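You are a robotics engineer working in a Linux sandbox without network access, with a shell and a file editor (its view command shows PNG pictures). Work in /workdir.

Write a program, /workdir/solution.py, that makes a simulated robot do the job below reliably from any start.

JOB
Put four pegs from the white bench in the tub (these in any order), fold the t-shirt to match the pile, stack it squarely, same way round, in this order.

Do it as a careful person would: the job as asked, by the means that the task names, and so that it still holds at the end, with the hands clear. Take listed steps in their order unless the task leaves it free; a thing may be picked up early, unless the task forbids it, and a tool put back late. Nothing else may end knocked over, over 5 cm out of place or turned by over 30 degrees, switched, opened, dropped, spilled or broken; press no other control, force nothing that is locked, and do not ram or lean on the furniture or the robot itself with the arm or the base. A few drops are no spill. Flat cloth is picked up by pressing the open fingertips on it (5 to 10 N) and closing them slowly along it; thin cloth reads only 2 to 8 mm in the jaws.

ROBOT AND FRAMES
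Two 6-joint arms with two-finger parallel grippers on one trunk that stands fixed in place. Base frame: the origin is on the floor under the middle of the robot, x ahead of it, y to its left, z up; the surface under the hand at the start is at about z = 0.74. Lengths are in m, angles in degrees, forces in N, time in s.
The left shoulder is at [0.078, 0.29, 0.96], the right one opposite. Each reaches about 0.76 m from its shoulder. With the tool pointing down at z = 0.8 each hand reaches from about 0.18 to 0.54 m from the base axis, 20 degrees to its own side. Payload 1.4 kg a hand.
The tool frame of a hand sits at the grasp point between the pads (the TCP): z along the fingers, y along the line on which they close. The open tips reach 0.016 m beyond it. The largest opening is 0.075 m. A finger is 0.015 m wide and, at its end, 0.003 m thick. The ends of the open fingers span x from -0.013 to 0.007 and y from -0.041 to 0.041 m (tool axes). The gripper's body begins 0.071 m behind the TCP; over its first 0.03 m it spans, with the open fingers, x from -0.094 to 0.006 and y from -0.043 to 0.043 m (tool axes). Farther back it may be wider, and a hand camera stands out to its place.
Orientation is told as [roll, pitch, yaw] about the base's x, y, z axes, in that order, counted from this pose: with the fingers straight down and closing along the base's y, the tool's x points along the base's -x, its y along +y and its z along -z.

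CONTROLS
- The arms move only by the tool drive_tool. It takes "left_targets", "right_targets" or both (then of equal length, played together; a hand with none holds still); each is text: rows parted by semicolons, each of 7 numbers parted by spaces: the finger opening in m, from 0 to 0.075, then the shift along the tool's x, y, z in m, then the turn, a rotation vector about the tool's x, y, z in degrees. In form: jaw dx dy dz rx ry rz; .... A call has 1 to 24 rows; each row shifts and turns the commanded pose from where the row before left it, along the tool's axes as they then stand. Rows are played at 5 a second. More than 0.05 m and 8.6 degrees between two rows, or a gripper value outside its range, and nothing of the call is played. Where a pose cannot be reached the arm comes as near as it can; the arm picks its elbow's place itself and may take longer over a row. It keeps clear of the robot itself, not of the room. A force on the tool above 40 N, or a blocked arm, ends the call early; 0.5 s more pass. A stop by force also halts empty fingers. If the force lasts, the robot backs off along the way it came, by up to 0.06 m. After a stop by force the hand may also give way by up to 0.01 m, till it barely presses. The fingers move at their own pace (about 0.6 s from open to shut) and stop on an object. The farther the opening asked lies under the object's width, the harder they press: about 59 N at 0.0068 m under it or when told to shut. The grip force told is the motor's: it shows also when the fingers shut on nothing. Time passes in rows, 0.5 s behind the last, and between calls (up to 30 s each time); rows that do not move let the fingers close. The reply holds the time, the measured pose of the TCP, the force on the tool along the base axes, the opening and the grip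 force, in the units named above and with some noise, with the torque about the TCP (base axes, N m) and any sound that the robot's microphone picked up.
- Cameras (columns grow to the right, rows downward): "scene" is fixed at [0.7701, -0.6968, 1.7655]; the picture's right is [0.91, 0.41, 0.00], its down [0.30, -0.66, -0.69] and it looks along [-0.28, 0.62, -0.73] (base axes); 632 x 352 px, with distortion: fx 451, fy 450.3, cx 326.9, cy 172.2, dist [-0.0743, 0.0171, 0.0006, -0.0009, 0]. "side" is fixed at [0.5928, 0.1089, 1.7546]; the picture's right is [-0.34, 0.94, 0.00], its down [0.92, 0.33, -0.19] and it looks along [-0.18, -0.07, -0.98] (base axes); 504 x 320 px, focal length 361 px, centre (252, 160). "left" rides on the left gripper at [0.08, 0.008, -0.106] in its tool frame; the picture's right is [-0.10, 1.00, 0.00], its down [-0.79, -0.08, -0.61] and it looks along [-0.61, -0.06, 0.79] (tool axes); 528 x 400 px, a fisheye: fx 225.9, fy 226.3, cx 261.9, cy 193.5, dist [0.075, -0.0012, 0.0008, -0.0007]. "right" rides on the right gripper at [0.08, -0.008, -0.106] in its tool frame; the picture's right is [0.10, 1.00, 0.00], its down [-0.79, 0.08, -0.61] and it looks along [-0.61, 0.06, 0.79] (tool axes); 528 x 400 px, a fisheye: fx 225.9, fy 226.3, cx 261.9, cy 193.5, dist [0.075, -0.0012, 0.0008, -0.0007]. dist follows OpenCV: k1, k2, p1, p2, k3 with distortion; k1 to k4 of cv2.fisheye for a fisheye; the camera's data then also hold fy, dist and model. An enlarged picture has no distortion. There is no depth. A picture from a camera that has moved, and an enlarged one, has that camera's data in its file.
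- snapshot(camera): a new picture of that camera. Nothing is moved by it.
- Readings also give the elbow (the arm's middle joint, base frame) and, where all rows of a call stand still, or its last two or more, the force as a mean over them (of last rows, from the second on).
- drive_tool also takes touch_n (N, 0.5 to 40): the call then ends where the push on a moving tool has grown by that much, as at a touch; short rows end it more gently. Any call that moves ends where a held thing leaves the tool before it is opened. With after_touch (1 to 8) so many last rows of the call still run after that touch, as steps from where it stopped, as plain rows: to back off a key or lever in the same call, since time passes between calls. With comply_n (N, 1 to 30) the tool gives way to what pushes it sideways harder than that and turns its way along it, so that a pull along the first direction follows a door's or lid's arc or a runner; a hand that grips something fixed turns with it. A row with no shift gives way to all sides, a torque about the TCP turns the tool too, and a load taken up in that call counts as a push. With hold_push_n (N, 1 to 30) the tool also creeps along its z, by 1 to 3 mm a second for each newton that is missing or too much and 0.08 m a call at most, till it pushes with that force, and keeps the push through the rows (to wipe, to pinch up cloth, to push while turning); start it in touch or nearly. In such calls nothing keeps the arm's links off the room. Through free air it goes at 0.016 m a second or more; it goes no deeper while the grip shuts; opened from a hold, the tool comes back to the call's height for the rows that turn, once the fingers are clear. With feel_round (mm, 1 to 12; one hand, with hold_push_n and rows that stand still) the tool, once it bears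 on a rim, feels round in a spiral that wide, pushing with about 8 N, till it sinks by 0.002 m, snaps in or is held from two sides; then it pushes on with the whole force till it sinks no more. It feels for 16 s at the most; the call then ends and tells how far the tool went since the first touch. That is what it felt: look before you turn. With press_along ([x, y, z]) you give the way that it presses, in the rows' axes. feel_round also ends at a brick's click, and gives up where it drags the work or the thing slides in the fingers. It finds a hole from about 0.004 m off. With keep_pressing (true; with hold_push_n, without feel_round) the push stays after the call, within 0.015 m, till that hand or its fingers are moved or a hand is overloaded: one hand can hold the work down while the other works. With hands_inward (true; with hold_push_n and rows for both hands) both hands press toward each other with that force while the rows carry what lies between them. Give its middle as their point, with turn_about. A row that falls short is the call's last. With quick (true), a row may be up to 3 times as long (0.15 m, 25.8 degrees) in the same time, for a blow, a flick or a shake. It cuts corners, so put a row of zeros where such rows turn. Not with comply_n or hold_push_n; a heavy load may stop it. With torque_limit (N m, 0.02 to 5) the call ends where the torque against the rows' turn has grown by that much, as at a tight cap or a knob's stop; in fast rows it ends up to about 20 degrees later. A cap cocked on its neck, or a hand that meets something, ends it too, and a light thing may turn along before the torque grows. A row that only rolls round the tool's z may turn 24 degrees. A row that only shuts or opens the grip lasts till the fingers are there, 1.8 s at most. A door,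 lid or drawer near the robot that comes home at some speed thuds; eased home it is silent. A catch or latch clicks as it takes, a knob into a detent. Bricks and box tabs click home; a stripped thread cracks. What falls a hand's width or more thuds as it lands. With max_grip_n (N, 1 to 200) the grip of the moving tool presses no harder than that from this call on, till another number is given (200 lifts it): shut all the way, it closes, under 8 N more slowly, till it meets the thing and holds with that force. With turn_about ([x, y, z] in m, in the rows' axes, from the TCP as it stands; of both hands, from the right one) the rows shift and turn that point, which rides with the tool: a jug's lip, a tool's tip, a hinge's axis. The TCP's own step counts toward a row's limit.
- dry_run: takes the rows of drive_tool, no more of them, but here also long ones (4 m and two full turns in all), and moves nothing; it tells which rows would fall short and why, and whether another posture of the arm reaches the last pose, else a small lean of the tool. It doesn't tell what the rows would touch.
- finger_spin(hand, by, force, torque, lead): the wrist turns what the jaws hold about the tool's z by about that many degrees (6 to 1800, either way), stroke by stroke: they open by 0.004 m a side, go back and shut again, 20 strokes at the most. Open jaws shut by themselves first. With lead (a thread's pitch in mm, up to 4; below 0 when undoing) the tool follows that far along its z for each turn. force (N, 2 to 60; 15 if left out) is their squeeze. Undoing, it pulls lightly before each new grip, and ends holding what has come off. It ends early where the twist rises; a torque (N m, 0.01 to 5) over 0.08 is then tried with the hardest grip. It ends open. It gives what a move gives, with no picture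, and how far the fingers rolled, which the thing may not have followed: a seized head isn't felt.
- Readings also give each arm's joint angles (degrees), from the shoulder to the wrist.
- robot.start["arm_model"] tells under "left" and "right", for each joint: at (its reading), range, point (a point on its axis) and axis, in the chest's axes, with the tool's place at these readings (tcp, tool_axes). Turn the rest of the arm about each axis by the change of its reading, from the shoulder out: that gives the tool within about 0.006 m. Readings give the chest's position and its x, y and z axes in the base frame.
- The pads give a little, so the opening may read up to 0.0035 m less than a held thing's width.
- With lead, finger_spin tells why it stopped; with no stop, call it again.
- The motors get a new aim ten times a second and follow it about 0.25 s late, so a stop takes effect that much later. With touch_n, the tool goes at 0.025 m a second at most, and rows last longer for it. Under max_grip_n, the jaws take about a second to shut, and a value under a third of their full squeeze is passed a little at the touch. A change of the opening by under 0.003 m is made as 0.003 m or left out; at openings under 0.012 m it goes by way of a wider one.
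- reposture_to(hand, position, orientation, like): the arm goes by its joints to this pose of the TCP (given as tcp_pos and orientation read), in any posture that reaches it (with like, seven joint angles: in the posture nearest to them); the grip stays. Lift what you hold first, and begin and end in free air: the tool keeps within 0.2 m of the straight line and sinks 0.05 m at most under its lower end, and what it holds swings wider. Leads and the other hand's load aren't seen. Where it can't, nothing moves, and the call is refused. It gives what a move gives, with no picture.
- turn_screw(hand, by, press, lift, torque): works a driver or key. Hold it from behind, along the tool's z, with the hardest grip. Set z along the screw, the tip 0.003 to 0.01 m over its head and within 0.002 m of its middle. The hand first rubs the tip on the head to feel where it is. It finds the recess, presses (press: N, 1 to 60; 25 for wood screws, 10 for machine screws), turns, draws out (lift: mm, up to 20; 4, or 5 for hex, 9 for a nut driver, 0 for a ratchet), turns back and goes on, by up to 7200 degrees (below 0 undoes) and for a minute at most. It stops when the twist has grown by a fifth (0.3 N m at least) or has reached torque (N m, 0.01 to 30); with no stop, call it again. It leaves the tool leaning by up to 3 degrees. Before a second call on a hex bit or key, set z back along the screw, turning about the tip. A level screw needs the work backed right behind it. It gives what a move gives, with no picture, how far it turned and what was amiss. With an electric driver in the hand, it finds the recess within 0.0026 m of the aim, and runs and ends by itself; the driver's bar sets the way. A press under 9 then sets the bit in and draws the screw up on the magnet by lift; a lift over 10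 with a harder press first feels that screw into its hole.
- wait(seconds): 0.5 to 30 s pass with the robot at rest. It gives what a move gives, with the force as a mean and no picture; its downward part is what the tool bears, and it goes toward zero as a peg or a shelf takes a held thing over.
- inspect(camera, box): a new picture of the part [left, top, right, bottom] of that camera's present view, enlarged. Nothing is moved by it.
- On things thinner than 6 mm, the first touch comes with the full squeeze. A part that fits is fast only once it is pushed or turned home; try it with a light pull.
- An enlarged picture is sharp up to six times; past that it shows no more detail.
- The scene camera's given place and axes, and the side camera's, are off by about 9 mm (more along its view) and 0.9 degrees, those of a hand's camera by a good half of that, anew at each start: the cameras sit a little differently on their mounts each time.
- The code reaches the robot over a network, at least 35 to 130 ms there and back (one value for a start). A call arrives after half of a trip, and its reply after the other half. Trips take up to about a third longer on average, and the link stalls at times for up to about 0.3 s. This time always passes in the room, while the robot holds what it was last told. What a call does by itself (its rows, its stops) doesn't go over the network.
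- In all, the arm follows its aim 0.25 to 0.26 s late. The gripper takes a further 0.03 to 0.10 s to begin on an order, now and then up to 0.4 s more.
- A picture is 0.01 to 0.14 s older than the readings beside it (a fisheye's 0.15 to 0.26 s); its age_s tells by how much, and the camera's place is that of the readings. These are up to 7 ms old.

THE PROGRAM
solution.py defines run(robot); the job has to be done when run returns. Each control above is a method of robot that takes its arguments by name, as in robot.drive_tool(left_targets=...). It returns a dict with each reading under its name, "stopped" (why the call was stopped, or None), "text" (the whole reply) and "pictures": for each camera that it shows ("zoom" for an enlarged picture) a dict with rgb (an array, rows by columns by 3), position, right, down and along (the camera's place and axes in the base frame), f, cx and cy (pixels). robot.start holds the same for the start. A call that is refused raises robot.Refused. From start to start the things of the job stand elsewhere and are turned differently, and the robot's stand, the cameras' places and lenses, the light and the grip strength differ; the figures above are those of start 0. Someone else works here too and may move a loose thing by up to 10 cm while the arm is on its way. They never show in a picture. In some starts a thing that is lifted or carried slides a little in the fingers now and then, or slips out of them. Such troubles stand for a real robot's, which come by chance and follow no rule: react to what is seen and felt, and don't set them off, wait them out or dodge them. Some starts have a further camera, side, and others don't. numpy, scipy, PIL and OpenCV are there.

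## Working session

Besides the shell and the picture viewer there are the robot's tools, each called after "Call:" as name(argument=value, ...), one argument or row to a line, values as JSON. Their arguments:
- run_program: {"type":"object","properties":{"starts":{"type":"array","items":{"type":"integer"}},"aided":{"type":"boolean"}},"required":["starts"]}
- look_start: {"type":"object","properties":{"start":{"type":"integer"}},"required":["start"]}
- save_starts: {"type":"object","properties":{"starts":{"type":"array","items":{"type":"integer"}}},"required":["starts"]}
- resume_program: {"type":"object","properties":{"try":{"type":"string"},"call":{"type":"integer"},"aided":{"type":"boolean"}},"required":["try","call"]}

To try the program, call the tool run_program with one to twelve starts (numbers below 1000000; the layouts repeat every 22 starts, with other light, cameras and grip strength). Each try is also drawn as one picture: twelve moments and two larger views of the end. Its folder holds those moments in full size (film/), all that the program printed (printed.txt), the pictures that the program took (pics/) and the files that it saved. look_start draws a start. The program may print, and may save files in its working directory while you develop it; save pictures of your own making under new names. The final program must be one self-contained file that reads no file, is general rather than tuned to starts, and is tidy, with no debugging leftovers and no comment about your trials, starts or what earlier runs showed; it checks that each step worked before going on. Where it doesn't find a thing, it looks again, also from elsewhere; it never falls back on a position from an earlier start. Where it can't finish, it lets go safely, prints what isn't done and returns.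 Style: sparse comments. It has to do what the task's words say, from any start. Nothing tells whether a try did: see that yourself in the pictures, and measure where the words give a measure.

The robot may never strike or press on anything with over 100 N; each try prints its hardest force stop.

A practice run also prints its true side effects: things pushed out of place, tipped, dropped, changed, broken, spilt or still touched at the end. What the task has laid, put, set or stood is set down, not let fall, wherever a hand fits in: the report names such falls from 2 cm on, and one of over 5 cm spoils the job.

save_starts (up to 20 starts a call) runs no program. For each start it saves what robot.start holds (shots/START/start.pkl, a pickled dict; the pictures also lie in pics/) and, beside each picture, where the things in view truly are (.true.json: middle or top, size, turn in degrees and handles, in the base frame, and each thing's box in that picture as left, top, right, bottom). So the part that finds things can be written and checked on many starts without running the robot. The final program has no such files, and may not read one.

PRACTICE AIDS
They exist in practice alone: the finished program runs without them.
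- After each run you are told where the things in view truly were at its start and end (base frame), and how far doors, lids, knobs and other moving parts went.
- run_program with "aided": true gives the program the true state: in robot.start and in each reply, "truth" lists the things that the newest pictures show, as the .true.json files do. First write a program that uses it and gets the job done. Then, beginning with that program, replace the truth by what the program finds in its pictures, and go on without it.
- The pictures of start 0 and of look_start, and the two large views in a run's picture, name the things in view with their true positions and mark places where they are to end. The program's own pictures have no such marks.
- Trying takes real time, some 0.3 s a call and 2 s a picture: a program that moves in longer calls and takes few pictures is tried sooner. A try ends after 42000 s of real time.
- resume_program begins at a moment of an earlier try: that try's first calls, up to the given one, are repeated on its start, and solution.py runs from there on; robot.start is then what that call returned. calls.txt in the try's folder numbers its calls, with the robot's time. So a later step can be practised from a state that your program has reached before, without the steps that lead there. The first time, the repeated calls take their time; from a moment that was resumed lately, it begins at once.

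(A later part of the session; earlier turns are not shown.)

```bash
cd /workdir; cat src/d_see.py src/e_bench.py
```

```text
# ---------------------------------------------------------------- seeing

COLOURS = {
    "cloth": lambda r, g, b: (g > 1.3 * r + 0.015) & (b > 1.2 * r) & (g > 0.78 * b),
    "red": lambda r, g, b: (r > 1.55 * g + 0.03) & (r > 1.5 * b) & (g - b < 0.33 * (r - g)),
    "yellow": lambda r, g, b: (b < 0.58 * g - 0.012) & (g > 0.62 * r) & (r > 0.95 * g),
    "ochre": lambda r, g, b: (b < 0.8 * g - 0.012) & (r > 0.92 * g) & (r < 1.3 * g) & (g > 0.35),
    "floor": lambda r, g, b: (r > 1.2 * g + 0.01) & (g > 1.12 * b),
    "white": lambda r, g, b: (g > 0.4) & (r < 1.2 * g) & (g < 1.15 * r) & (g < 1.3 * b) & (b < 1.2 * g),
}
MARK_HEIGHT = {"peg": BENCH + 0.008, "tub": BENCH + 0.028, "print": BENCH + 0.04}

Mark = namedtuple("Mark", "kind frame ray")
Outline = namedtuple("Outline", "points normals")
Match = namedtuple("Match", "score frame found")


class Grid:
    """A metric raster over a part of the bench."""

    def __init__(self, low, high, step):
        self.low, self.step = np.array(low, float), step
        self.xy = np.dstack(np.meshgrid(*(np.arange(a, b, step) for a, b in zip(low, high)), indexing="ij"))

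    def sample(self, image, points):
        cells = np.moveaxis((np.asarray(points) - self.low) / self.step, -1, 0)
        return ndimage.map_coordinates(image.astype(np.float32), cells.reshape(2, -1), order=1).reshape(cells.shape[1:])

    def within(self, frame, half):
        return (abs(frame.local(self.xy)) < half).all(-1)

    def blobs(self, mask, least):
        """The connected parts of a mask that have at least this area, the largest first."""
        _, labels, stats, _ = cv2.connectedComponentsWithStats(mask.astype(np.uint8))
        areas = stats[:, cv2.CC_STAT_AREA] * self.step ** 2
        return [labels == k for k in np.argsort(-areas) if k and areas[k] >= least]

    def outline(self, mask):
        rings = cv2.findContours(mask.astype(np.uint8), cv2.RETR_EXTERNAL, cv2.CHAIN_APPROX_NONE)[0]
        ring = self.low + max(rings, key=len)[:, 0, ::-1] * self.step
        points, normals = outline_of(ndimage.gaussian_filter1d(ring, 1, axis=0, mode="wrap"))
        return Outline(points + normals * self.step / 2, normals)


def morph(mask, operation, cells):
    disc = cv2.getStructuringElement(cv2.MORPH_ELLIPSE, (2 * cells + 1,) * 2)
    return cv2.morphologyEx(mask.astype(np.uint8), operation, disc) > 0


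def filled(mask, convex=False):
    solid = np.zeros(mask.shape, np.uint8)
    for ring in cv2.findContours(mask.astype(np.uint8), cv2.RETR_EXTERNAL, cv2.CHAIN_APPROX_SIMPLE)[0]:
        cv2.fillPoly(solid, [cv2.convexHull(ring) if convex else ring], 1)
    return solid > 0


def box_of(points):
    """The least rectangle round the points: a frame along its length, and its size."""
    centre, size, angle = cv2.minAreaRect(np.float32(points))
    return Frame(centre, angle + 90 * (size[0] < size[1])), np.sort(size)[::-1]


def corners_of(half):
    return np.array([[1, 1], [-1, 1], [-1, -1], [1, -1]]) * half


def outline_of(polygon):
    """Points a centimetre apart along a closed line, anticlockwise, with outward normals."""
    ring = np.vstack([polygon, polygon[:1]])
    if cv2.contourArea(np.float32(ring), True) < 0:
        ring = ring[::-1]
    along = np.r_[0, np.cumsum(norm(np.diff(ring, axis=0)))]
    marks = np.linspace(0, along[-1], max(int(along[-1] / 0.01), 4), endpoint=False)
    points = np.c_[np.interp(marks, along, ring[:, 0]), np.interp(marks, along, ring[:, 1])]
    return Outline(points, way(heading(np.roll(points, -1, 0) - np.roll(points, 1, 0)) - 90))


def settle(outline, shape, frame):
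    """Slides a shape onto those stretches of an outline that nearly agree with it."""
    tree = cKDTree(np.c_[shape.points, 0.02 * shape.normals])
    for reach in (0.03, 0.022, 0.016, 0.014, 0.014):
        points = frame.local(outline.points)
        gap, near = tree.query(np.c_[points, 0.02 * outline.normals @ frame.axes.T])
        normals, weight = shape.normals[near], np.maximum(1 - (gap / reach) ** 2, 0)
        slope = np.c_[normals, points[:, 0] * normals[:, 1] - points[:, 1] * normals[:, 0]] * weight[:, None]
        miss = ((points - shape.points[near]) * normals).sum(1)
        step = np.linalg.solve(slope.T @ slope + np.diag([0.3, 0.3, 0.01]), slope.T @ (miss * weight))
        frame = Frame(frame.world(step[:2]), frame.yaw + np.degrees(step[2]))
    ring = np.float32(shape.points)
    beyond = sum(cv2.pointPolygonTest(ring, point, True) < -0.018 for point in points.tolist())
    seen = cKDTree(np.c_[points, 0.02 * outline.normals @ frame.axes.T]).query(tree.data)[0] < 0.017
    return Match(0.01 * (np.maximum(1 - (gap / 0.02) ** 2, 0).sum() - 0.5 * beyond), frame, seen)


def matches(outline, shape, count=8):
    """The best ways to lay a shape on an outline, by letting edges of like direction vote."""
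    centre, middle = outline.points.mean(0), shape.points.mean(0)
    turns = np.round((heading(outline.normals)[:, None] - heading(shape.normals)) / 4).astype(int)
    turns = (turns[..., None] + np.arange(-2, 3)) % 90
    turned = np.array([Frame((0, 0), 4 * k).world(shape.points - middle) for k in range(90)])
    cells = (outline.points - centre)[:, None, None] - turned[turns, np.arange(len(shape.points))[:, None]]
    cells = np.round(cells / 0.01).astype(int) + 32
    keep = ((cells >= 0) & (cells < 64)).all(-1)
    votes = np.bincount((turns * 4096 + cells[..., 0] * 64 + cells[..., 1])[keep], minlength=90 * 4096)
    votes = cv2.blur(votes.reshape(-1, 64).astype(np.float32), (3, 3)).reshape(90, 64, 64)
    found = []
    for _ in range(count):
        k, i, j = np.unravel_index(votes.argmax(), votes.shape)
        votes[np.arange(k - 3, k + 4) % 90, max(i - 5, 0):i + 6, max(j - 5, 0):j + 6] = 0
        guess = Frame(centre + 0.01 * np.array([i - 32, j - 32]), 4 * k)
        found.append(settle(outline, shape, Frame(guess.world(-middle), guess.yaw)))
    return sorted(found, key=lambda match: -match.score)


class Sight(View):
    """A picture together with the arms' posture, sorted into colours."""

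    def __init__(self, picture, name, body):
        super().__init__(picture, name)
        self.joints, self.jaws = {h: body.joints(h) for h in HANDS}, {h: body.width(h) for h in HANDS}
        pos, axes = body.reading(name) if name in HANDS else (np.zeros(3), np.eye(3))
        self.mount = axes.T @ (self.pos - pos), axes.T @ self.axes
        self.seat = name, name in HANDS and abs(self.joints[name] - PARK).max() < 4
        self.masks = {}
        patch = self.project(at(Grid((0.3, -0.65), (0.8, 0.4), 0.02).xy, BENCH))
        patch = self.rgb[tuple(patch[self.inside(patch)].astype(int).T[::-1])]
        patch = patch if len(patch) > 20 else self.rgb[::8, ::8].reshape(-1, 3)
        white = np.median(patch[patch.min(1) >= np.percentile(patch.min(1), 80)], 0)
        self.colour = np.moveaxis(self.rgb / np.float32(np.maximum(white, 1)), -1, 0)
        self.masks["clear"] = self.unhidden(body)

    def unhidden(self, body):
        """Where neither an arm nor the trunk is in the way."""
        clear = np.ones(self.rgb.shape[:2], np.float32)
        ring = way(np.arange(0, 360, 30))
        edge = outline_of(corners_of(TRUNK_HALF)).points
        shapes = [np.vstack([at(edge, TRUNK_TOP), at(edge, TRUNK_TOP - 0.04)])]
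        for hand in HANDS:
            balls = body.arm[hand].balls(self.joints[hand], self.jaws[hand])
            if hand == self.name:
                pos, axes = body.reading(hand)
                side = np.array([[0.005, 0.022], [0.034, -0.05], [0.022, -0.1], [0, -0.15]]) + [self.jaws[hand] / 2, 0]
                edge = outline_of(np.vstack([side, side[::-1] * [-1, 1]])).points
                shapes.append(pos + 0.006 * axes[:, 0] + edge @ axes[:, 1:].T)
                balls = balls[:9]
            for ball in balls:
                ray = unit(ball[:3] - self.pos)
                across = unit(np.cross(ray, [0.6, 0.8, 0.01]))
                shapes.append(ball[:3] + (ball[3] + 0.015) * ring @ [across, np.cross(ray, across)])
        for pixels in map(self.project, shapes):
            pixels = pixels[pixels[:, 0] > -9e3]
            if len(pixels) > 2:
                cv2.fillConvexPoly(clear, cv2.convexHull(np.int32(pixels)), 0)
        return clear

    def mask(self, colour):
        if colour not in self.masks:
            if colour == "garment":
                mask = filled(morph(self.mask("cloth"), cv2.MORPH_CLOSE, 1))
            elif colour == "tub":
                mask = filled(morph(self.mask("yellow"), cv2.MORPH_CLOSE, 2), convex=True)
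            elif colour == "print":
                mask = self.mask("ochre") * filled(morph(self.mask("cloth"), cv2.MORPH_CLOSE, 2), convex=True)
            elif colour == "peg":
                mask = self.mask("red") > self.mask("tub")
            else:
                mask = COLOURS[colour](*self.colour)
            self.masks[colour] = mask.astype(np.float32)
        return self.masks[colour]

    def map(self, colours, grid, z):
        """These masks as they fall on the grid at height z."""
        pixels = self.project(at(grid.xy, z)).astype(np.float32)
        return [cv2.remap(self.mask(colour), pixels, None, cv2.INTER_LINEAR) for colour in colours]

    def marks(self, kinds=tuple(MARK_HEIGHT)):
        """The pegs, the tub and the yellow of a shirt's print, where they are wholly in view."""
        found = []
        for kind in kinds:
            mask = morph(self.mask(kind), cv2.MORPH_CLOSE, 2).astype(np.uint8)
            for ring in cv2.findContours(mask, cv2.RETR_EXTERNAL, cv2.CHAIN_APPROX_NONE)[0]:
                ring = ring[:, 0]
                if len(ring) < 14 or not self.inside(ring, 2).all() or not self.mask("clear")[tuple(ring.T[::-1])].all():
                    continue
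                hull = self.ground(cv2.convexHull(ring)[:, 0], MARK_HEIGHT[kind])
                box, (length, width) = box_of(hull)
                fits = {"peg": 0.05 < length < 0.115 and 0.007 < width < 0.048,
                        "tub": 0.11 < length < 0.22 and 0.085 < width < 0.19,
                        "print": 0.09 < length < 0.18 and 0.018 < width < 0.06}[kind]
                if fits and 0.1 < box.origin[0] < 0.9 and abs(box.origin[1]) < 0.8 \
                        and self.local_rays(ring)[:, 2].min() > 0.52:
                    mass = cv2.moments(np.float32(hull * 1000))
                    centre = np.array([mass["m10"], mass["m01"]]) / mass["m00"] / 1000
                    yaw = heading([mass["mu20"] - mass["mu02"], 2 * mass["mu11"]]) / 2
                    found.append(Mark(kind, Frame(centre, yaw), unit(at(centre, MARK_HEIGHT[kind]) - self.pos) @ self.axes))
        return found


def footprint(sights, colour, grid, heights, unseen=0.0):
    """How surely each cell has the colour at all these heights; steep views count the most."""
    total, weights = unseen * 1e-6, 1e-6
    for sight in sights:
        shown, clear = np.min([sight.map((colour, "clear"), grid, z) for z in heights], 0)
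        slant = ((grid.xy - sight.pos[:2]) ** 2).sum(-1) / (sight.pos[2] - BENCH) ** 2
        weight = (clear > 0.99) / (0.15 + slant)
        total, weights = total + shown * weight, weights + weight
    return total / weights


class Eyes:
    """Takes pictures, and works out from shared marks where the cameras and the hands truly are."""

    def __init__(self, body):
        self.body = body
        self.cameras = [name for name in ("side", "scene") + HANDS if name in body.now["pictures"]]
        self.errors = {}

    def camera_pose(self, name, joints, mount, error):
        pos, axes = self.body.arm[name].forward(joints) if name in HANDS else (np.zeros(3), np.eye(3))
        return pos + axes @ (mount[0] + error[3:]), axes @ mount[1] @ turn(error[:3])

    def correct(self, sight):
        error = self.errors.get(sight.seat, np.zeros(6))
        sight.pos, sight.axes = self.camera_pose(sight.name, sight.joints.get(sight.name), sight.mount, error)
        return sight

    def look(self, name):
        reply = self.body.robot.snapshot(camera=name)
        self.body.now = {**self.body.now, **reply}
        keep(name, self.body.now)  #DEV
        return self.correct(Sight(reply["pictures"][name], name, self.body))

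    def overview(self):
        return [self.look(name) for name in self.cameras]

    def viewpoints(self, sight, marks, count):
        """Unlike working postures of one arm from which its camera sees many of the marks."""
        hand, arm, dice = sight.name, self.body.arm[sight.name], np.random.default_rng(0)
        pos = dice.uniform([0.25, -0.2, 0.88], [0.65, 0.35, 1.1], (1500, 3)) * [1, SIGN[hand], 1]
        out = arm.bearing(pos)
        axes = facing(out + dice.uniform(-100, 100, 1500), dice.uniform(0, 55, 1500), out + dice.normal(0, 25, 1500))
        joints, room = arm.solve(pos, axes)
        clear = np.minimum(*self.body.gaps({hand: joints}, dict.fromkeys(HANDS, OPEN))[hand]).min(1)
        joints = joints[(room.min(1) > 8) & (clear > 0.045)]
        pos, axes = self.camera_pose(hand, joints, sight.mount, np.zeros(6))
        lines = (marks - pos[:, None]) @ axes
        x, y, z = np.moveaxis(unit(lines), -1, 0)
        worth = (((z > 0.66) & (y > -0.62) & (y < 0.5 * abs(x) - 0.28)) / np.sqrt(norm(lines))).sum(1) + 0.01
        chosen, novelty = [], np.full(len(joints), 90.0)
        for _ in range(count):
            chosen.append(joints[np.argmax(worth * novelty ** 2)])
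            novelty = np.minimum(novelty, norm(joints - chosen[-1]))
        return sorted(chosen, key=lambda q: -q[5])

    def pair_marks(self, sights, reach):
        """Tells which marks in these pictures are the same thing."""
        things, sightings = [], []
        for sight in sights:
            marks = sight.marks()
            shifts = [xy - m.frame.origin for m in marks for kind, xy in things if kind == m.kind]
            shifts = np.array([shift for shift in shifts if norm(shift) < reach] or [np.zeros(2)])
            agreement = np.maximum(0.035 - norm(shifts[:, None] - shifts), 0).sum(1)
            shift = shifts[np.argmax(agreement - 0.1 * norm(shifts))]
            for mark in marks:
                gaps = [norm(xy - mark.frame.origin - shift) + (kind != mark.kind) for kind, xy in things]
                number = int(np.argmin(gaps + [0.045]))
                if number == len(things):
                    things.append((mark.kind, mark.frame.origin + shift))
                sightings.append((sight, number, mark.ray))
        return things, sightings

    def calibrate(self, sights):
        """Fits the joints' offsets, the cameras' seats and the marks' places to all sightings at once."""
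        for reach in (0.1, 0.02):
            things, sightings = self.pair_marks(sights, reach)
            if len(sightings) < len(things) + 6:
                raise Failure("too few things are in view to calibrate on")
            groups = {}
            for sight, number, ray in sightings:
                groups.setdefault(sight.seat, []).append((sight, sight.joints.get(sight.name, 0), number, ray))
            groups = {seat: [np.array(column) for column in zip(*rows)] for seat, rows in groups.items()}
            places = np.array([at(xy, MARK_HEIGHT[kind]) for kind, xy in things])
            spread = np.concatenate([[1.0, 1.4, 1.6, 2.1, 1.4, 2.1] * 2]
                                    + [np.repeat([0.4, 0.003] if name in HANDS else [0.55, 0.007], 3) for name, _ in groups]
                                    + [[0.05, 0.05, 0.001 if kind == "peg" else 0.004] for kind, _ in things])

            def misfit(x):
                bias, errors, shifts = np.split(x * spread, [12, 12 + 6 * len(groups)])
                self.errors = dict(zip(groups, errors.reshape(-1, 6)))
                for hand, offsets in zip(HANDS, bias.reshape(2, 6)):
                    self.body.arm[hand].bias = offsets
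                parts = [x]
                for seat, (seen_in, joints, numbers, rays) in groups.items():
                    pos, axes = self.camera_pose(seat[0], joints, seen_in[0].mount, self.errors[seat])
                    lines = (places + shifts.reshape(-1, 3))[numbers] - pos
                    blur = np.array([0.001 if things[k][0] == "peg" else 0.003 for k in numbers])
                    miss = (unit(lines) - apply(axes, rays)) / np.hypot(0.002, blur / norm(lines))[:, None]
                    parts.append((miss / (1 + (miss ** 2).sum(1, keepdims=True) / 9) ** 0.35).ravel())
                return np.concatenate(parts)

            misfit(optimize.least_squares(misfit, np.zeros(len(spread)), max_nfev=60).x)
            for sight in sights:
                self.correct(sight)
# ---------------------------------------------------------------- what lies on the bench

PEG_HALF = np.array([0.039, 0.009])
TUB_HALF = np.array([0.065, 0.055])
TUB_RIM = BENCH + 0.05
PILE_HALF = np.array([0.118, 0.105])
PILE_TOP = BENCH + 0.041
PRINT_PLACE = -0.04


def distance_to(points, frame, half):
    return norm(np.maximum(abs(frame.local(points)) - half, 0))


class Bench:
    """Where the pegs, the tub, the pile and the shirt were seen last."""

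    def __init__(self, body):
        self.body = body
        self.eyes = Eyes(body)
        self.grid = Grid((0.08, -0.86), (0.9, 0.68), 0.003)
        self.edge = Frame((0.16, 0), 0)
        self.sights, self.pegs = [], []
        self.tub = self.pile = self.pile_goal = self.shirt = None
        self.pile_top, self.pile_fit = PILE_TOP, 0.0

    def survey(self):
        """Parks the arms and looks at the whole bench with every camera."""
        self.body.park()
        self.sights = self.eyes.overview()
        self.find_things()

    def get_bearings(self):
        """The first survey, with a round of closer looks that calibrates the cameras and the arms."""
        self.survey()
        marks = at([thing.origin for thing in self.find_pegs() + [self.tub] if thing] or [(0.5, 0)], BENCH)
        closer = []
        for sight in self.sights[-2:]:
            for joints in self.eyes.viewpoints(sight, marks, 6):
                Move(self.body).swing({sight.name: joints, OTHER[sight.name]: PARK}).pause(4).play()
                closer.append(self.eyes.look(sight.name))
        self.survey()
        self.eyes.calibrate(self.sights + closer)
        log("bias", [self.body.arm[h].bias for h in HANDS])  #DEV
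        self.find_edge()
        self.find_things()

    def look_closer(self, hand, xy, yaw=None, height=0.27):
        """A picture by one hand from above a place, or from as near to it as the arm gets."""
        arm = self.body.arm[hand]
        xy = arm.base + unit(xy - arm.base) * np.clip(norm(xy - arm.base) + 0.03, 0.3, 0.62)
        plan = self.body.plan({hand: [Station(at(xy, BENCH + height), arm.bearing(xy) if yaw is None else yaw, SUPPLE)]})
        if not plan:
            raise Failure("the hand cannot get there to look")
        Move(self.body).begin(plan, 0.02).pause(3).play()
        return self.eyes.look(hand)

    def search(self):
        """Looks over the bench from other places too."""
        self.survey()
        for hand in HANDS:
            for x, y in ((0.3, 0.05), (0.6, 0.1), (0.55, 0.36), (0.32, 0.36)):
                with contextlib.suppress(Failure):
                    self.sights.append(self.look_closer(hand, np.array([x, y if hand == "left" else -1.5 * y])))
        self.find_things()

    def near(self, y):
        """The x at which the bench begins."""
        return (self.edge.axes[0] @ self.edge.origin - self.edge.axes[0, 1] * np.asarray(y)) / self.edge.axes[0, 0]

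    def find_edge(self):
        floor, white = (footprint(self.sights, colour, self.grid, [BENCH]) > 0.5 for colour in ("floor", "white"))
        points = self.grid.xy[1:-4][floor[:-5] & ~floor[1:-4] & morph(white, cv2.MORPH_OPEN, 5)[5:]]
        points = points[(points[:, 1] > -0.65) & (points[:, 1] < 0.4) & (points[:, 0] < 0.6)]
        best = 50
        for yaw in np.arange(-60, 60.1, 1):
            depth = np.sort(points @ way(yaw))
            support = np.searchsorted(depth, depth + 0.01) - np.arange(len(depth))
            if len(depth) and support.max() > best:
                best, self.edge = support.max(), Frame(way(yaw) * (depth[support.argmax()] + 0.007), yaw)
        log("edge", self.edge.origin, self.edge.yaw, best)  #DEV

    def find_things(self):
        grid, room = self.grid, self.body.room
        self.find_pile()
        self.shirt = self.find_shirt(self.sights)
        self.tub = self.tub and self.find_tub(Grid(self.tub.origin - 0.12, self.tub.origin + 0.12, 0.003)) or self.find_tub(grid)
        for name in ("tub", "pile", "shirt"):
            room.boxes.pop(name, None)
        if self.tub:
            room.boxes["tub"] = self.tub, TUB_HALF, BENCH, TUB_RIM
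            room.wall = max(room.wall, self.tub.origin[1] + 0.075)
        if self.pile:
            room.boxes["pile"] = self.pile, PILE_HALF, BENCH, self.pile_top
        log("seen", [(n, f.origin, round(f.yaw)) for n, f in [("tub", self.tub), ("pile", self.pile)] if f], self.pile_fit)  #DEV

    def find_shirt(self, sights):
        cloth = morph(footprint(sights, "garment", self.grid, [BENCH + 0.009]) > 0.55, cv2.MORPH_OPEN, 1)
        loose = cloth & ~self.grid.within(self.pile, PILE_HALF + 0.025) if self.pile else cloth
        return next(map(filled, self.grid.blobs(loose, 0.008)), None)

    def find_pegs(self):
        grid = self.grid
        red = morph(footprint(self.sights, "peg", grid, [BENCH + 0.009]) > 0.4, cv2.MORPH_CLOSE, 1)
        red &= self.edge.local(grid.xy)[..., 0] > -0.03
        if self.tub:
            red &= ~grid.within(self.tub, TUB_HALF - 0.004)
        self.pegs = [self.peg_in(blob) for blob in grid.blobs(red, 0.0005)]
        self.body.room.wall = max([self.body.room.wall] + [peg.origin[1] + 0.075 for peg in self.pegs])
        log("pegs", [(f.origin, round(f.yaw)) for f in self.pegs])  #DEV
        return self.pegs

    def peg_in(self, blob):
        box, (length, width) = box_of(self.grid.xy[blob])
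        if length < 0.1 and width < 0.033:
            return box
        return matches(self.grid.outline(blob), outline_of(corners_of(PEG_HALF)), 3)[0].frame

    def find_tub(self, grid):
        yellow = footprint(self.sights, "tub", grid, [TUB_RIM - 0.025, TUB_RIM]) > 0.55
        for blob in grid.blobs(morph(yellow & (self.edge.local(grid.xy)[..., 0] > -0.03), cv2.MORPH_CLOSE, 3), 0.005):
            box, size = box_of(grid.xy[blob])
            if abs(size - 2 * TUB_HALF).max() < 0.025 and blob.sum() == blob[1:-1, 1:-1].sum():
                return box
        return None

    def fit_pile(self, guess):
        """Moves the pattern of a folded shirt (cloth, print, bare bench around) to where the pictures suit it best."""
        grid = Grid(guess.origin - 0.25, guess.origin + 0.25, 0.005)
        cloth = 2 * footprint(self.sights, "cloth", grid, [self.pile_top - 0.012], 0.5) - 1
        points = Grid((-0.15, -0.135), (0.151, 0.136), 0.015).xy.reshape(-1, 2)
        beyond, printed = (abs(points) - PILE_HALF).max(1), (abs(points - [PRINT_PLACE, 0]) < [0.058, 0.07]).all(1)
        pattern = np.where(printed, -0.5, np.clip(-beyond / 0.008, -1, 1))
        nudges, frame = np.array(list(itertools.product((0, -1, 1), repeat=3))), guess
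        for size in (0.02, 0.014, 0.01, 0.007, 0.004, 0.002):
            frames = [Frame(frame.origin + size * nudge[:2], frame.yaw + 400 * size * nudge[2]) for nudge in nudges]
            blurred = cv2.GaussianBlur(cloth, (0, 0), 1 + 100 * size)
            frame = frames[np.argmax(grid.sample(blurred, [f.world(points) for f in frames]) @ pattern)]
        return grid.sample(cloth, frame.world(points)) @ pattern / abs(pattern).sum(), frame

    def find_pile(self):
        """Follows the pile from where it was, or finds it by its print; its frame points from the fold to the collar."""
        fits = [self.fit_pile(guess) for guess in (self.pile, self.pile_goal) if guess]
        self.pile_goal = None
        if all(fit < 0.7 for fit, _ in fits):
            prints = []
            for mark in (mark for sight in self.sights for mark in sight.marks(["print"])):
                if all(norm(mark.frame.origin - other.origin) > 0.05 for other in prints):
                    prints.append(mark.frame)
            guesses = [Frame(f.origin - PRINT_PLACE * way(f.yaw + side), f.yaw + side) for f in prints for side in (90, -90)]
            fits += [self.fit_pile(guess) for guess in guesses
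                     if not self.pile or abs(wrap(guess.yaw - self.pile.yaw)) < 60]
        self.pile_fit, frame = max(fits, key=lambda fit: fit[0], default=(0, None))
        if self.pile_fit > 0.5:
            self.pile = frame

    def is_free(self, points):
        """Whether fingertips can come down on the bench at all of these places."""
        gaps = [distance_to(points, thing, half) - 0.03 for thing, half in ((self.tub, TUB_HALF), (self.pile, PILE_HALF)) if thing]
        return np.min([self.edge.local(points)[:, 0], *gaps]) > 0

    def free_spot(self, wish, radius, pegs, weights=(1, 1)):
        """The clear place within the left arm's easy reach that is nearest to the wish."""
        spots = Grid((0.3, -0.05), (0.56, 0.381), 0.01).xy.reshape(-1, 2)
        gaps = [self.edge.local(spots)[:, 0]] + [distance_to(spots, peg, PEG_HALF) for peg in pegs]
        if self.shirt is not None:
            gaps.append(cKDTree(self.grid.xy[self.shirt][::7]).query(spots)[0])
        if "tub" in self.body.room.boxes:
            gaps.append(distance_to(spots, self.tub, TUB_HALF))
        return spots[np.argmin(norm((spots - wish) * weights) + 50 * np.maximum(radius - np.min(gaps, 0), 0))]

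    def tub_has_moved(self, hand):
        """Whether the hand's camera shows bare bench where the tub was seen."""
        grid = Grid(self.tub.origin - 0.1, self.tub.origin + 0.1, 0.004)
        white, clear, tub = self.eyes.look(hand).map(("white", "clear", "tub"), grid, TUB_RIM - 0.015)
        log("tub moved?", (white * clear * (1 - tub))[grid.within(self.tub, TUB_HALF - 0.008)].mean())  #DEV
        return (white * clear * (1 - tub))[grid.within(self.tub, TUB_HALF - 0.008)].mean() > 0.12
```

```bash
cd /workdir; cat src/f_pegs.py src/g_shape.py src/h_hold.py
```

```text
# ---------------------------------------------------------------- pegs and tub

TUB_SIDING = np.array([0.48, 0.38])


def cheapest(plans):
    return min(filter(None, plans), key=lambda plan: plan.cost, default=None)


def priced(plan, extra, limit=np.inf):
    return plan._replace(cost=plan.cost + extra) if plan and plan.cost < limit else None


class Pegs:
    """Puts pegs in the tub, and shifts the tub when it is too far off or in the way."""

    def __init__(self, bench):
        self.bench, self.body = bench, bench.body
        self.stored = self.turns = 0
        self.tub_home = self.tub_yaw = None
        self.doubted = False

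    def mind_heap(self):
        if self.bench.shirt is not None:
            box, size = box_of(self.bench.grid.xy[self.bench.shirt])
            self.body.room.boxes["shirt"] = box, np.maximum(size / 2 - 0.035, 0.01), BENCH, BENCH + 0.065

    def transfer(self, hand, peg, spot=None):
        """The best plan for picking a peg up and setting it down level, in the tub or else on a spot of the bench."""
        out, plans = self.body.arm[hand].bearing, []
        if spot is None:
            (place, height), grips, limit = self.next_berth(), [0], 4
        else:
            place, height = Frame(spot, peg.yaw + out(spot) - out(peg.origin)), BENCH + 0.006
            grips, limit = [0, -0.015, 0.015, -0.027, 0.027], 25
        for grip, flip in itertools.product(grips, (0, 180)):
            here, there = peg.world([grip, 0]), Frame(place.origin, place.yaw + flip).world([grip, 0])
            twist = wrap(place.yaw + flip - peg.yaw - out(there) + out(here))
            yaw = peg.yaw + out(there) - out(here) + twist
            path = [Station(at(here, BENCH + 0.1), peg.yaw), Station(at(here, BENCH + 0.03), peg.yaw, LOOSE, STIFF),
                    Station(at(here, BENCH + 0.004), peg.yaw, (0.14, 0.02, 0.17), RIGID),
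                    Station(at(there, BENCH + 0.14), yaw, LOOSE, (0, 0.2, 0.2)),
                    Station(at(there, BENCH + 0.07), yaw, LOOSE, RIGID), Station(at(there, height), yaw, SUPPLE, RIGID)]
            if abs(twist) < 125:
                plans.append(priced(self.body.plan({hand: path}, 0.045), 200 * abs(grip), limit))
        return cheapest(plans)

    def next_berth(self):
        """Three pegs go side by side on the tub's floor, and further ones across them."""
        tub = self.bench.tub
        if self.stored < 3:
            return Frame(tub.world([(-0.023, 0.023, 0)[self.stored], 0]), tub.yaw + 90), BENCH + 0.014
        return Frame(tub.origin, tub.yaw), BENCH + 0.028

    def relay(self):
        """A spot for a peg that cannot go into the tub at one go."""
        return self.bench.free_spot((0.45, 0.12), 0.085, self.bench.pegs)

    def store_one(self):
        bench, arms = self.bench, self.body.arm
        self.mind_heap()
        if norm(bench.tub.origin - arms["left"].base) > 0.545:
            return self.set_tub_aside()
        self.turns += 1
        peg = bench.pegs[self.turns % len(bench.pegs)]
        hands = sorted(HANDS, key=lambda h: abs(norm(peg.origin - arms[h].base) - 0.35))
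        for spot, hand in itertools.product((None, self.relay()), hands):
            if self.transfer(hand, peg, spot):
                return self.move_peg(hand, peg, spot)
        return self.draw_nearer(hands[0], peg)

    def move_peg(self, hand, peg, spot):
        body, plan = self.body, self.transfer(hand, peg, spot)
        Move(body).begin(plan, 0.045).pause(3).play(max_grip_n=200)
        seen = [m.frame for m in self.bench.eyes.look(hand).marks(["peg"])]
        seen = [f for f in seen if norm(f.origin - peg.origin) < 0.12 and norm(f.origin - self.bench.tub.origin) > 0.06
                and all(norm(f.origin - other.origin) > 0.02 for other in self.bench.pegs if other is not peg)]
        log("peg", hand, peg.origin, plan.cost, [f.origin - peg.origin for f in seen])  #DEV
        if seen:
            peg = min(seen, key=lambda f: norm(f.origin - peg.origin))
            spot = spot if self.transfer(hand, peg, spot) else self.relay()
            plan = self.transfer(hand, peg, spot)
            if not plan:
                return self.draw_nearer(hand, peg)
        Move(body).begin(plan).take(plan, 1, speed=0.17).take(plan, 2, speed=0.05).pause(2).grip([hand], 0, 4).play()
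        log("gripped", body.tip(hand), body.width(hand), body.force(hand))  #DEV
        if not 0.008 < body.width(hand) < 0.03:
            raise Failure("the fingers missed the peg")
        Move(body).take(plan, 0).begin(plan, station=3).pause(2).play()
        if spot is None and self.bench.tub_has_moved(hand):
            self.bench.survey()
            if not (self.bench.tub and self.transfer(hand, peg)):
                spot = peg.origin
            plan = self.transfer(hand, peg, spot) or plan
            Move(body).begin(plan, station=3).play()
        Move(body).take(plan, 4, speed=0.2).take(plan, 5, speed=0.06).play()
        log("lowered", body.tip(hand), body.width(hand), body.force(hand))  #DEV
        if body.width(hand) < 0.006:
            raise Failure("the peg slipped out")
        Move(body).grip([hand], body.width(hand) + 0.012).pause(2).take(plan, 4, speed=0.12).take(plan, 3).play()
        self.stored += spot is None

    def draw_nearer(self, hand, peg):
        """Hooks the shut fingertips behind a peg that is too far off to grip, and draws it in."""
        out = self.body.arm[hand].bearing(peg.origin)
        along, across = peg.axes * np.sign(peg.axes @ way(out))[:, None]
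        pull = -unit(across + 1.5 * way(out))
        for back, beyond in ((0.004, 0.028), (0.014, 0.024), (0.024, 0.022), (0.03, 0.016)):
            spot = peg.origin - back * along + beyond * across
            steps = ((0, 0.07), (0, 0.03), (0, 0.001), (0.085, 0.001), (0.075, 0.08))
            plan = cheapest(priced(self.body.plan({hand: [Station(at(spot + far * pull, BENCH + up), out + spin, SUPPLE, STIFF)
                                                          for far, up in steps]}, 0.004), 0, 45) for spin in (-25, 0, 25))
            if plan:
                log("hook", peg.origin, back, plan.cost, plan.poses[hand][2][1][2])  #DEV
                return Move(self.body).begin(plan, 0.004).take(plan, 1, speed=0.12).take(plan, 2, speed=0.04).pause(1) \
                    .take(plan, 3, speed=0.05).pause(1).take(plan, 4).play()
        raise Failure("a peg is out of reach")

    def tub_in_the_way(self):
        return self.bench.tub.world(corners_of(TUB_HALF - 0.008))[:, 1].min() < 0.315

    def set_tub_aside(self):
        self.body.room.boxes.pop("tub", None)
        spot = self.bench.free_spot(TUB_SIDING, 0.12 if self.bench.pegs else 0.085, self.bench.pegs, (1, 3))
        halfway = self.bench.free_spot((0.5, 0.2), 0.12, self.bench.pegs)
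        self.move_tub([Frame(spot, yaw) for yaw in (0, 180)], [Frame(spot, yaw) for yaw in (90, 270)],
                      [Frame(halfway, yaw) for yaw in range(0, 360, 90)])

    def tub_is_home(self):
        tub, home = self.bench.tub, self.tub_home
        return not home or tub and norm(tub.origin - home.origin) < 0.034 and abs(wrap(tub.yaw - home.yaw, 90)) < 20

    def return_tub(self):
        home = self.tub_home
        inward = unit(self.body.arm["left"].base - home.origin)
        self.move_tub([home], [Frame(home.origin + 0.015 * inward, home.yaw + spin) for spin in (0, -10, 10)],
                      [Frame(home.origin + 0.15 * inward, home.yaw)])

    def tub_routes(self, tub, goals):
        """Plans, each with its goal, for carrying the tub by one of its walls."""
        lift = 0.03 if self.bench.pegs else 0.013
        for goal, side, along in itertools.product(goals, range(4), (0, -0.022, 0.022)):
            wall = Frame((0, 0), 90 * side).world([TUB_HALF[side % 2] - 0.003, along])
            spin, yaw = wrap(goal.yaw - tub.yaw), tub.yaw + 90 * side + 90
            path = []
            for share, up in ((0, 0.09), (0, 0.036), (0, 0), (0, lift), (0.5, lift), (1, lift), (1, -0.002), (1, 0.08)):
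                frame = Frame(tub.origin + share * (goal.origin - tub.origin), tub.yaw + share * spin)
                path.append(Station(at(frame.world(wall), TUB_RIM - 0.021 + up), yaw + share * spin,
                                    LOOSE if up else (0.4, 0.04, 0.6), RIGID if 1 < len(path) < 7 else STIFF))
            plan = abs(spin) < 100 and priced(self.body.plan({"left": path}, 0.04), 150 * abs(along) + abs(spin) / 30, 40)
            if plan:
                yield plan, goal

    def move_tub(self, *choices):
        """Carries the tub to a goal of the first choice that the arm can serve."""
        body, tub, hand = self.body, self.bench.tub, "left"
        if self.tub_home:
            tub = Frame(tub.origin, self.tub_yaw + wrap(tub.yaw - self.tub_yaw, 90))
        body.room.boxes.pop("tub", None)
        routes = next(filter(None, (list(self.tub_routes(tub, goals)) for goals in choices)), None)
        body.room.boxes["tub"] = tub, TUB_HALF, BENCH, TUB_RIM
        if not routes:
            raise Failure("the tub cannot be reached")
        plan, goal = min(routes, key=lambda route: route[0].cost)
        log("tub plan", plan.cost, goal.origin, goal.yaw, plan.poses[hand][2][1][:, 2])  #DEV
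        Move(body).begin(plan, 0.04).pause(2).play()
        self.doubted = not self.doubted and self.bench.tub_has_moved(hand)
        if self.doubted:
            raise Failure("the tub has moved")
        Move(body).take(plan, 1, speed=0.15).take(plan, 2, speed=0.05).pause(1).grip([hand], 0, 4).pause(2).play(max_grip_n=30)
        log("tub gripped", body.tip(hand), body.width(hand), body.force(hand))  #DEV
        if body.width(hand) < 0.001:
            raise Failure("the fingers missed the tub's wall")
        self.tub_home, self.tub_yaw = self.tub_home or tub, tub.yaw + wrap(goal.yaw - tub.yaw) / 2
        Move(body).take(plan, 3, speed=0.06).take(plan, 4, 5, speed=0.13).pause(1).take(plan, 6, speed=0.04).pause(1).play()
        self.tub_yaw = goal.yaw
        Move(body).grip([hand], 0.025).pause(2).take(plan, 7, speed=0.12).play(max_grip_n=200)
# ---------------------------------------------------------------- the shirt's shape

# Places on the flat shirt: toward the hem and to the side, from its middle.
SLEEVE = np.array([-0.114, 0.269])
HEM = np.array([0.23, 0.177])
SIDE = np.array([HEM, (-0.033, 0.175), (-0.022, 0.211), SLEEVE, (-0.189, 0.151), (-0.23, 0.055), (-0.21, 0.015)])
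FOLDED_SIDE = np.array([(HEM[0], PILE_HALF[1]), (-0.208, PILE_HALF[1]), *SIDE[-2:]])
MIRROR = np.array([1, -1])
FLAT = outline_of(np.vstack([SIDE, SIDE[::-1] * MIRROR]))
ONE_SIDE_IN = outline_of(np.vstack([FOLDED_SIDE, SIDE[::-1] * MIRROR]))
INSET = 0.024
CREASE = PILE_HALF[1] + 0.013
CREASE_ENDS = np.array([0.23, -0.203])

Pinch = namedtuple("Pinch", "point outward")
Box = namedtuple("Box", "frame half excess fill")


class Shape:
    """The cloth as seen from above."""

    def __init__(self, grid, mask):
        self.cells, self.area = grid.xy[mask], mask.sum() * grid.step ** 2
        self.outline = grid.outline(mask)
        self.points = self.outline.points
        bend = ndimage.gaussian_filter1d(self.bend(3), 0.7, mode="wrap")
        self.corners = np.flatnonzero((bend == ndimage.maximum_filter1d(bend, 7, mode="wrap")) & (bend > 24))

    def bend(self, reach):
        """How sharply the outline turns at each point, over so many centimetres either way."""
        points = self.points
        return wrap(heading(np.roll(points, -reach, 0) - points) - heading(points - np.roll(points, reach, 0)))

    def pinch(self, corner):
        outward = heading(corner - self.cells[norm(self.cells - corner) < 0.06].mean(0))
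        return Pinch(corner - INSET * way(outward), outward)

    def end_grips(self, box):
        """Two places just inside the rear end of the cloth's rectangle, in that rectangle's frame."""
        along, across = box.frame.local(self.cells).T
        sides = np.percentile(across[abs(along + box.half[0] - 0.04) < 0.015], [98, 2]) + [-0.022, 0.022]
        return np.array([[along[abs(across - side) < 0.006].min() + V.get("inset", 0.024), side] for side in sides])

    def corner_near(self, place):
        corners = self.points[self.corners]
        return corners[np.argmin(norm(corners - place))]

    def edges(self):
        """Pairs of corners, each with how promising it is: far apart, sharp, and with the cloth to one side."""
        bend = self.bend(5)
        for i, j in itertools.combinations(self.corners, 2):
            pair = self.points[[i, j]]
            split = (Frame(pair[0], heading(pair[1] - pair[0])).local(self.cells[::9])[:, 1] > 0).mean()
            crossing = min(split, 1 - split) * np.clip((self.area - 0.04) / 0.03, 0, 1)
            yield min(norm(pair[0] - pair[1]), 0.38) + np.minimum(bend[[i, j]], 95).sum() / 500 - 0.6 * crossing, pair

    def sides(self):
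        """The shirt's frame and the side of it, wherever a side seam seems to run from a hem corner to a sleeve."""
        bend, count = self.bend(7), len(self.points)
        for i, side in itertools.product(self.corners, (-1, 1)):
            onward = (i + side * np.arange(34)) % count
            seam = self.points[onward[2:17]]
            frame = Frame(seam.mean(0), heading(seam[:7].mean(0) - seam[-7:].mean(0)))
            if abs(frame.local(seam)[:, 1]).max() > 0.014 or abs(bend[i] - 88) > 36:
                continue
            frame = Frame(frame.world([frame.local(self.points[i])[0] - HEM[0], -side * HEM[1]]), frame.yaw)
            along, across = (frame.local(self.cells) * [1, side]).T
            beyond = across > HEM[1] + 0.025
            sleeve, stray = ((beyond & part).mean() * self.area for part in (along < 0.06, along >= 0.06))
            sleeved = 0.0012 < sleeve < 0.018 and stray < 0.001 and bend[onward[16:]].min() < -25
            yield frame, side, sleeved

    def crease(self, frame, side, offsets):
        """Where a line, so far to this side at the hem and at the shoulder, meets the two."""
        match = settle(self.outline, FLAT, frame)
        frame = match.frame if match.found[FLAT.points[:, 1] * side > 0.04].mean() > 0.7 else frame
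        hem, shoulder = frame.world(np.c_[CREASE_ENDS, side * offsets])
        line = Frame((hem + shoulder) / 2, heading(hem - shoulder))
        along, across = line.local(self.cells).T
        along = np.r_[along[abs(across) < 0.005], 0]
        return line.world([[along.max(), 0], [along.min(), 0]])

    def hems(self):
        """The pairs of corners that could be the ends of the hem, each with how unlike one it is."""
        bend, count = self.bend(8), len(self.points)
        for i, j in itertools.permutations(self.corners, 2):
            edge = self.points[(i + np.arange((j - i) % count + 1)) % count]
            length, bow = abs(Frame(edge[0], heading(edge[-1] - edge[0])).local(edge)).max(0)
            flaws = np.r_[(length - 0.34) / 0.1, bow / 0.035, (bend[[i, j]] - 88) / 32]
            if abs(flaws).max() < 1 and length < 0.39:
                yield norm(flaws), self.points[[i, j]]


def squared(shape, yaw):
    """The rectangle that the cloth's four sides mostly keep to, headed about this way."""
    best = None
    for trial in yaw + np.arange(-40, 40.1, 1):
        local = Frame((0, 0), trial).local(shape.points)
        sides = np.round((heading(shape.outline.normals) - trial) / 90).astype(int) % 4
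        depth = (local * way(90 * sides)).sum(1)
        lines = np.array([np.median(np.r_[depth[sides == k], (local @ way(90 * k)).max()]) for k in range(4)])
        misfit = np.minimum(abs(depth - lines[sides]), 0.02).mean()
        if best is None or misfit < best[0]:
            best = misfit, Frame(Frame((0, 0), trial).world((lines[:2] - lines[2:]) / 2), trial), (lines[:2] + lines[2:]) / 2
    _, frame, half = best
    inside = (abs(frame.local(shape.cells)) < half).all(1).mean()
    return Box(frame, half, (abs(frame.local(shape.points)) - half).max(), shape.area * inside / (4 * half.prod()))
# ---------------------------------------------------------------- holding cloth

ARM_LENGTH = 0.732
PINCH_JAW = 0.042
PINCH_DEPTH = 0.002
PINCH_PRESS = 5.0
CLOTH_READS = 0.0012


class Miss(Failure):
    """A step failed before it had changed anything."""


def swivel(pair):
    """How far the line between the two hands is turned from straight across."""
    return wrap(heading(pair[0] - pair[1]) - 90)


def abreast(xy, z, span, turned=0.0):
    """Places for the two hands on either side of a point."""
    return at(np.asarray(xy) + np.outer([0.5, -0.5], span * way(90 + turned)), np.asarray(z, float))


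def outstretched(body, y, z):
    """The farthest places ahead at which the two hands can hold cloth."""
    bases, (offset, height) = np.array([body.arm[h].base for h in HANDS]), body.arm["left"].shoulder
    radius = offset + np.sqrt(ARM_LENGTH ** 2 - (z - height) ** 2)
    return at(np.c_[bases[:, 0] + np.sqrt(radius ** 2 - (y - bases[:, 1]) ** 2), y], z)


def arc(first, last, height, count=6):
    """A course over a bow of this height."""
    angles = np.linspace(0, np.pi, count + 1)[1:]
    return [first + (last - first) * (1 - np.cos(a)) / 2 + np.outer(height, UP) * np.sin(a) for a in angles]


def leaving(course, wipe=0.0):
    """Adds the way off the cloth; a level stroke first wipes the pinched edge flat."""
    step = at(wipe, 0.004) if np.any(wipe) else UP * 0.05
    return [*course, course[-1] + step, course[-1] + step + UP * 0.08]


class Hold:
    """Both hands' pinch on the cloth. A course lists pairs of places for the left and the right fingertips."""

    def __init__(self, body, pinches, course, firm=LEVEL, floor=BENCH, jaw=PINCH_JAW):
        points, outward = (np.array(column, float) for column in zip(*pinches))
        self.body, self.jaw, self.twist, self.plan = body, jaw, outward - 90 - swivel(points), None
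        for ahead, flips in ((course[-1:], (0, 180)), (course, (0,))):
            closing = way(self.twist + 90 + swivel(points))
            spots = points + closing * jaw / 2 * np.clip(1.5 * (closing * way(outward)).sum(1, keepdims=True), -1, 1)
            steps = [(at(spots, floor + 0.11), LOOSE, SUPPLE), (at(spots, floor + 0.026), LOOSE, STIFF),
                     (at(spots, floor - PINCH_DEPTH), firm, RIGID), (at(points, floor - PINCH_DEPTH), LOOSE, RIGID)]
            plan = self.through(steps + [(pair, LOOSE, SUPPLE) for pair in ahead], jaw, flips)
            if not plan:
                return
            self.twist = np.array([yaw_of(plan.poses[h][2]) for h in HANDS]) - swivel(points)
        self.approach, self.plan = (Plan(plan.cost, {h: plan.poses[h][part] for h in HANDS}) for part in np.s_[:4, 4:])

    def through(self, steps, jaw, flips=(0,)):
        return self.body.plan({h: [Station(pair[i], self.twist[i] + swivel(pair), firm, tie) for pair, firm, tie in steps]
                               for i, h in enumerate(HANDS)}, jaw, flips)

    def onward(self, course):
        """A plan for a further course, from where the hands are."""
        plan = self.through([(pair, LOOSE, SUPPLE) for pair in course], 0.03)
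        if not plan:
            raise Failure("the hands cannot carry the cloth there")
        return plan

    def tips(self):
        return np.array([self.body.tip(h) for h in HANDS])

    def gripping(self):
        return min(self.body.width(h) for h in HANDS) > CLOTH_READS

    def pinch(self):
        """Presses the inner finger on the cloth, and sweeps the edge up against it with the outer one."""
        plan = self.approach
        move = Move(self.body).begin(plan, self.jaw).take(plan, 1, speed=0.25).take(plan, 2, speed=0.07)
        move.pause(1).press(HANDS, V.get("press", PINCH_PRESS) + self.body.urge, 2).take(plan, 3, speed=0.028, jaw=0).play()
        log("pinched", self.tips().tolist(), [self.body.width(h) for h in HANDS], [self.body.force(h)[2] for h in HANDS])  #DEV
        held("pinch")  #DEV
        if not self.gripping():
            self.body.urge = min(self.body.urge + 1.5, 4.5)
            raise Miss("the fingers missed the cloth")

    def lift(self):
        return Move(self.body).press(HANDS, 0)

    def release(self, move, plan):
        """Ends a movement by opening the fingers and leaving by the last two stations of its plan."""
        move.pause(1).grip(HANDS, 0.028, 2).pause(1).take(plan, -2, speed=0.14).take(plan, -1, speed=0.3).park().play()


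def either_way(body, pinches, course, wipe, **manner):
    """The hold for a course, with the hands whichever way round suits the arms better."""
    course = np.array(leaving(course, wipe * unit((course[-1] - course[0])[:, :2])))
    holds = [Hold(body, pinches[::order], list(course[:, ::order]), **manner)
             for order in (1, -1) if abs(swivel(course[0, ::order])) < 125]
    log("either", [hold.plan and hold.plan.cost for hold in holds])  #DEV
    holds = [hold for hold in holds if hold.plan]
    if not holds:
        raise Failure("the hands cannot both reach the cloth there")
    return min(holds, key=lambda hold: hold.plan.cost)
```

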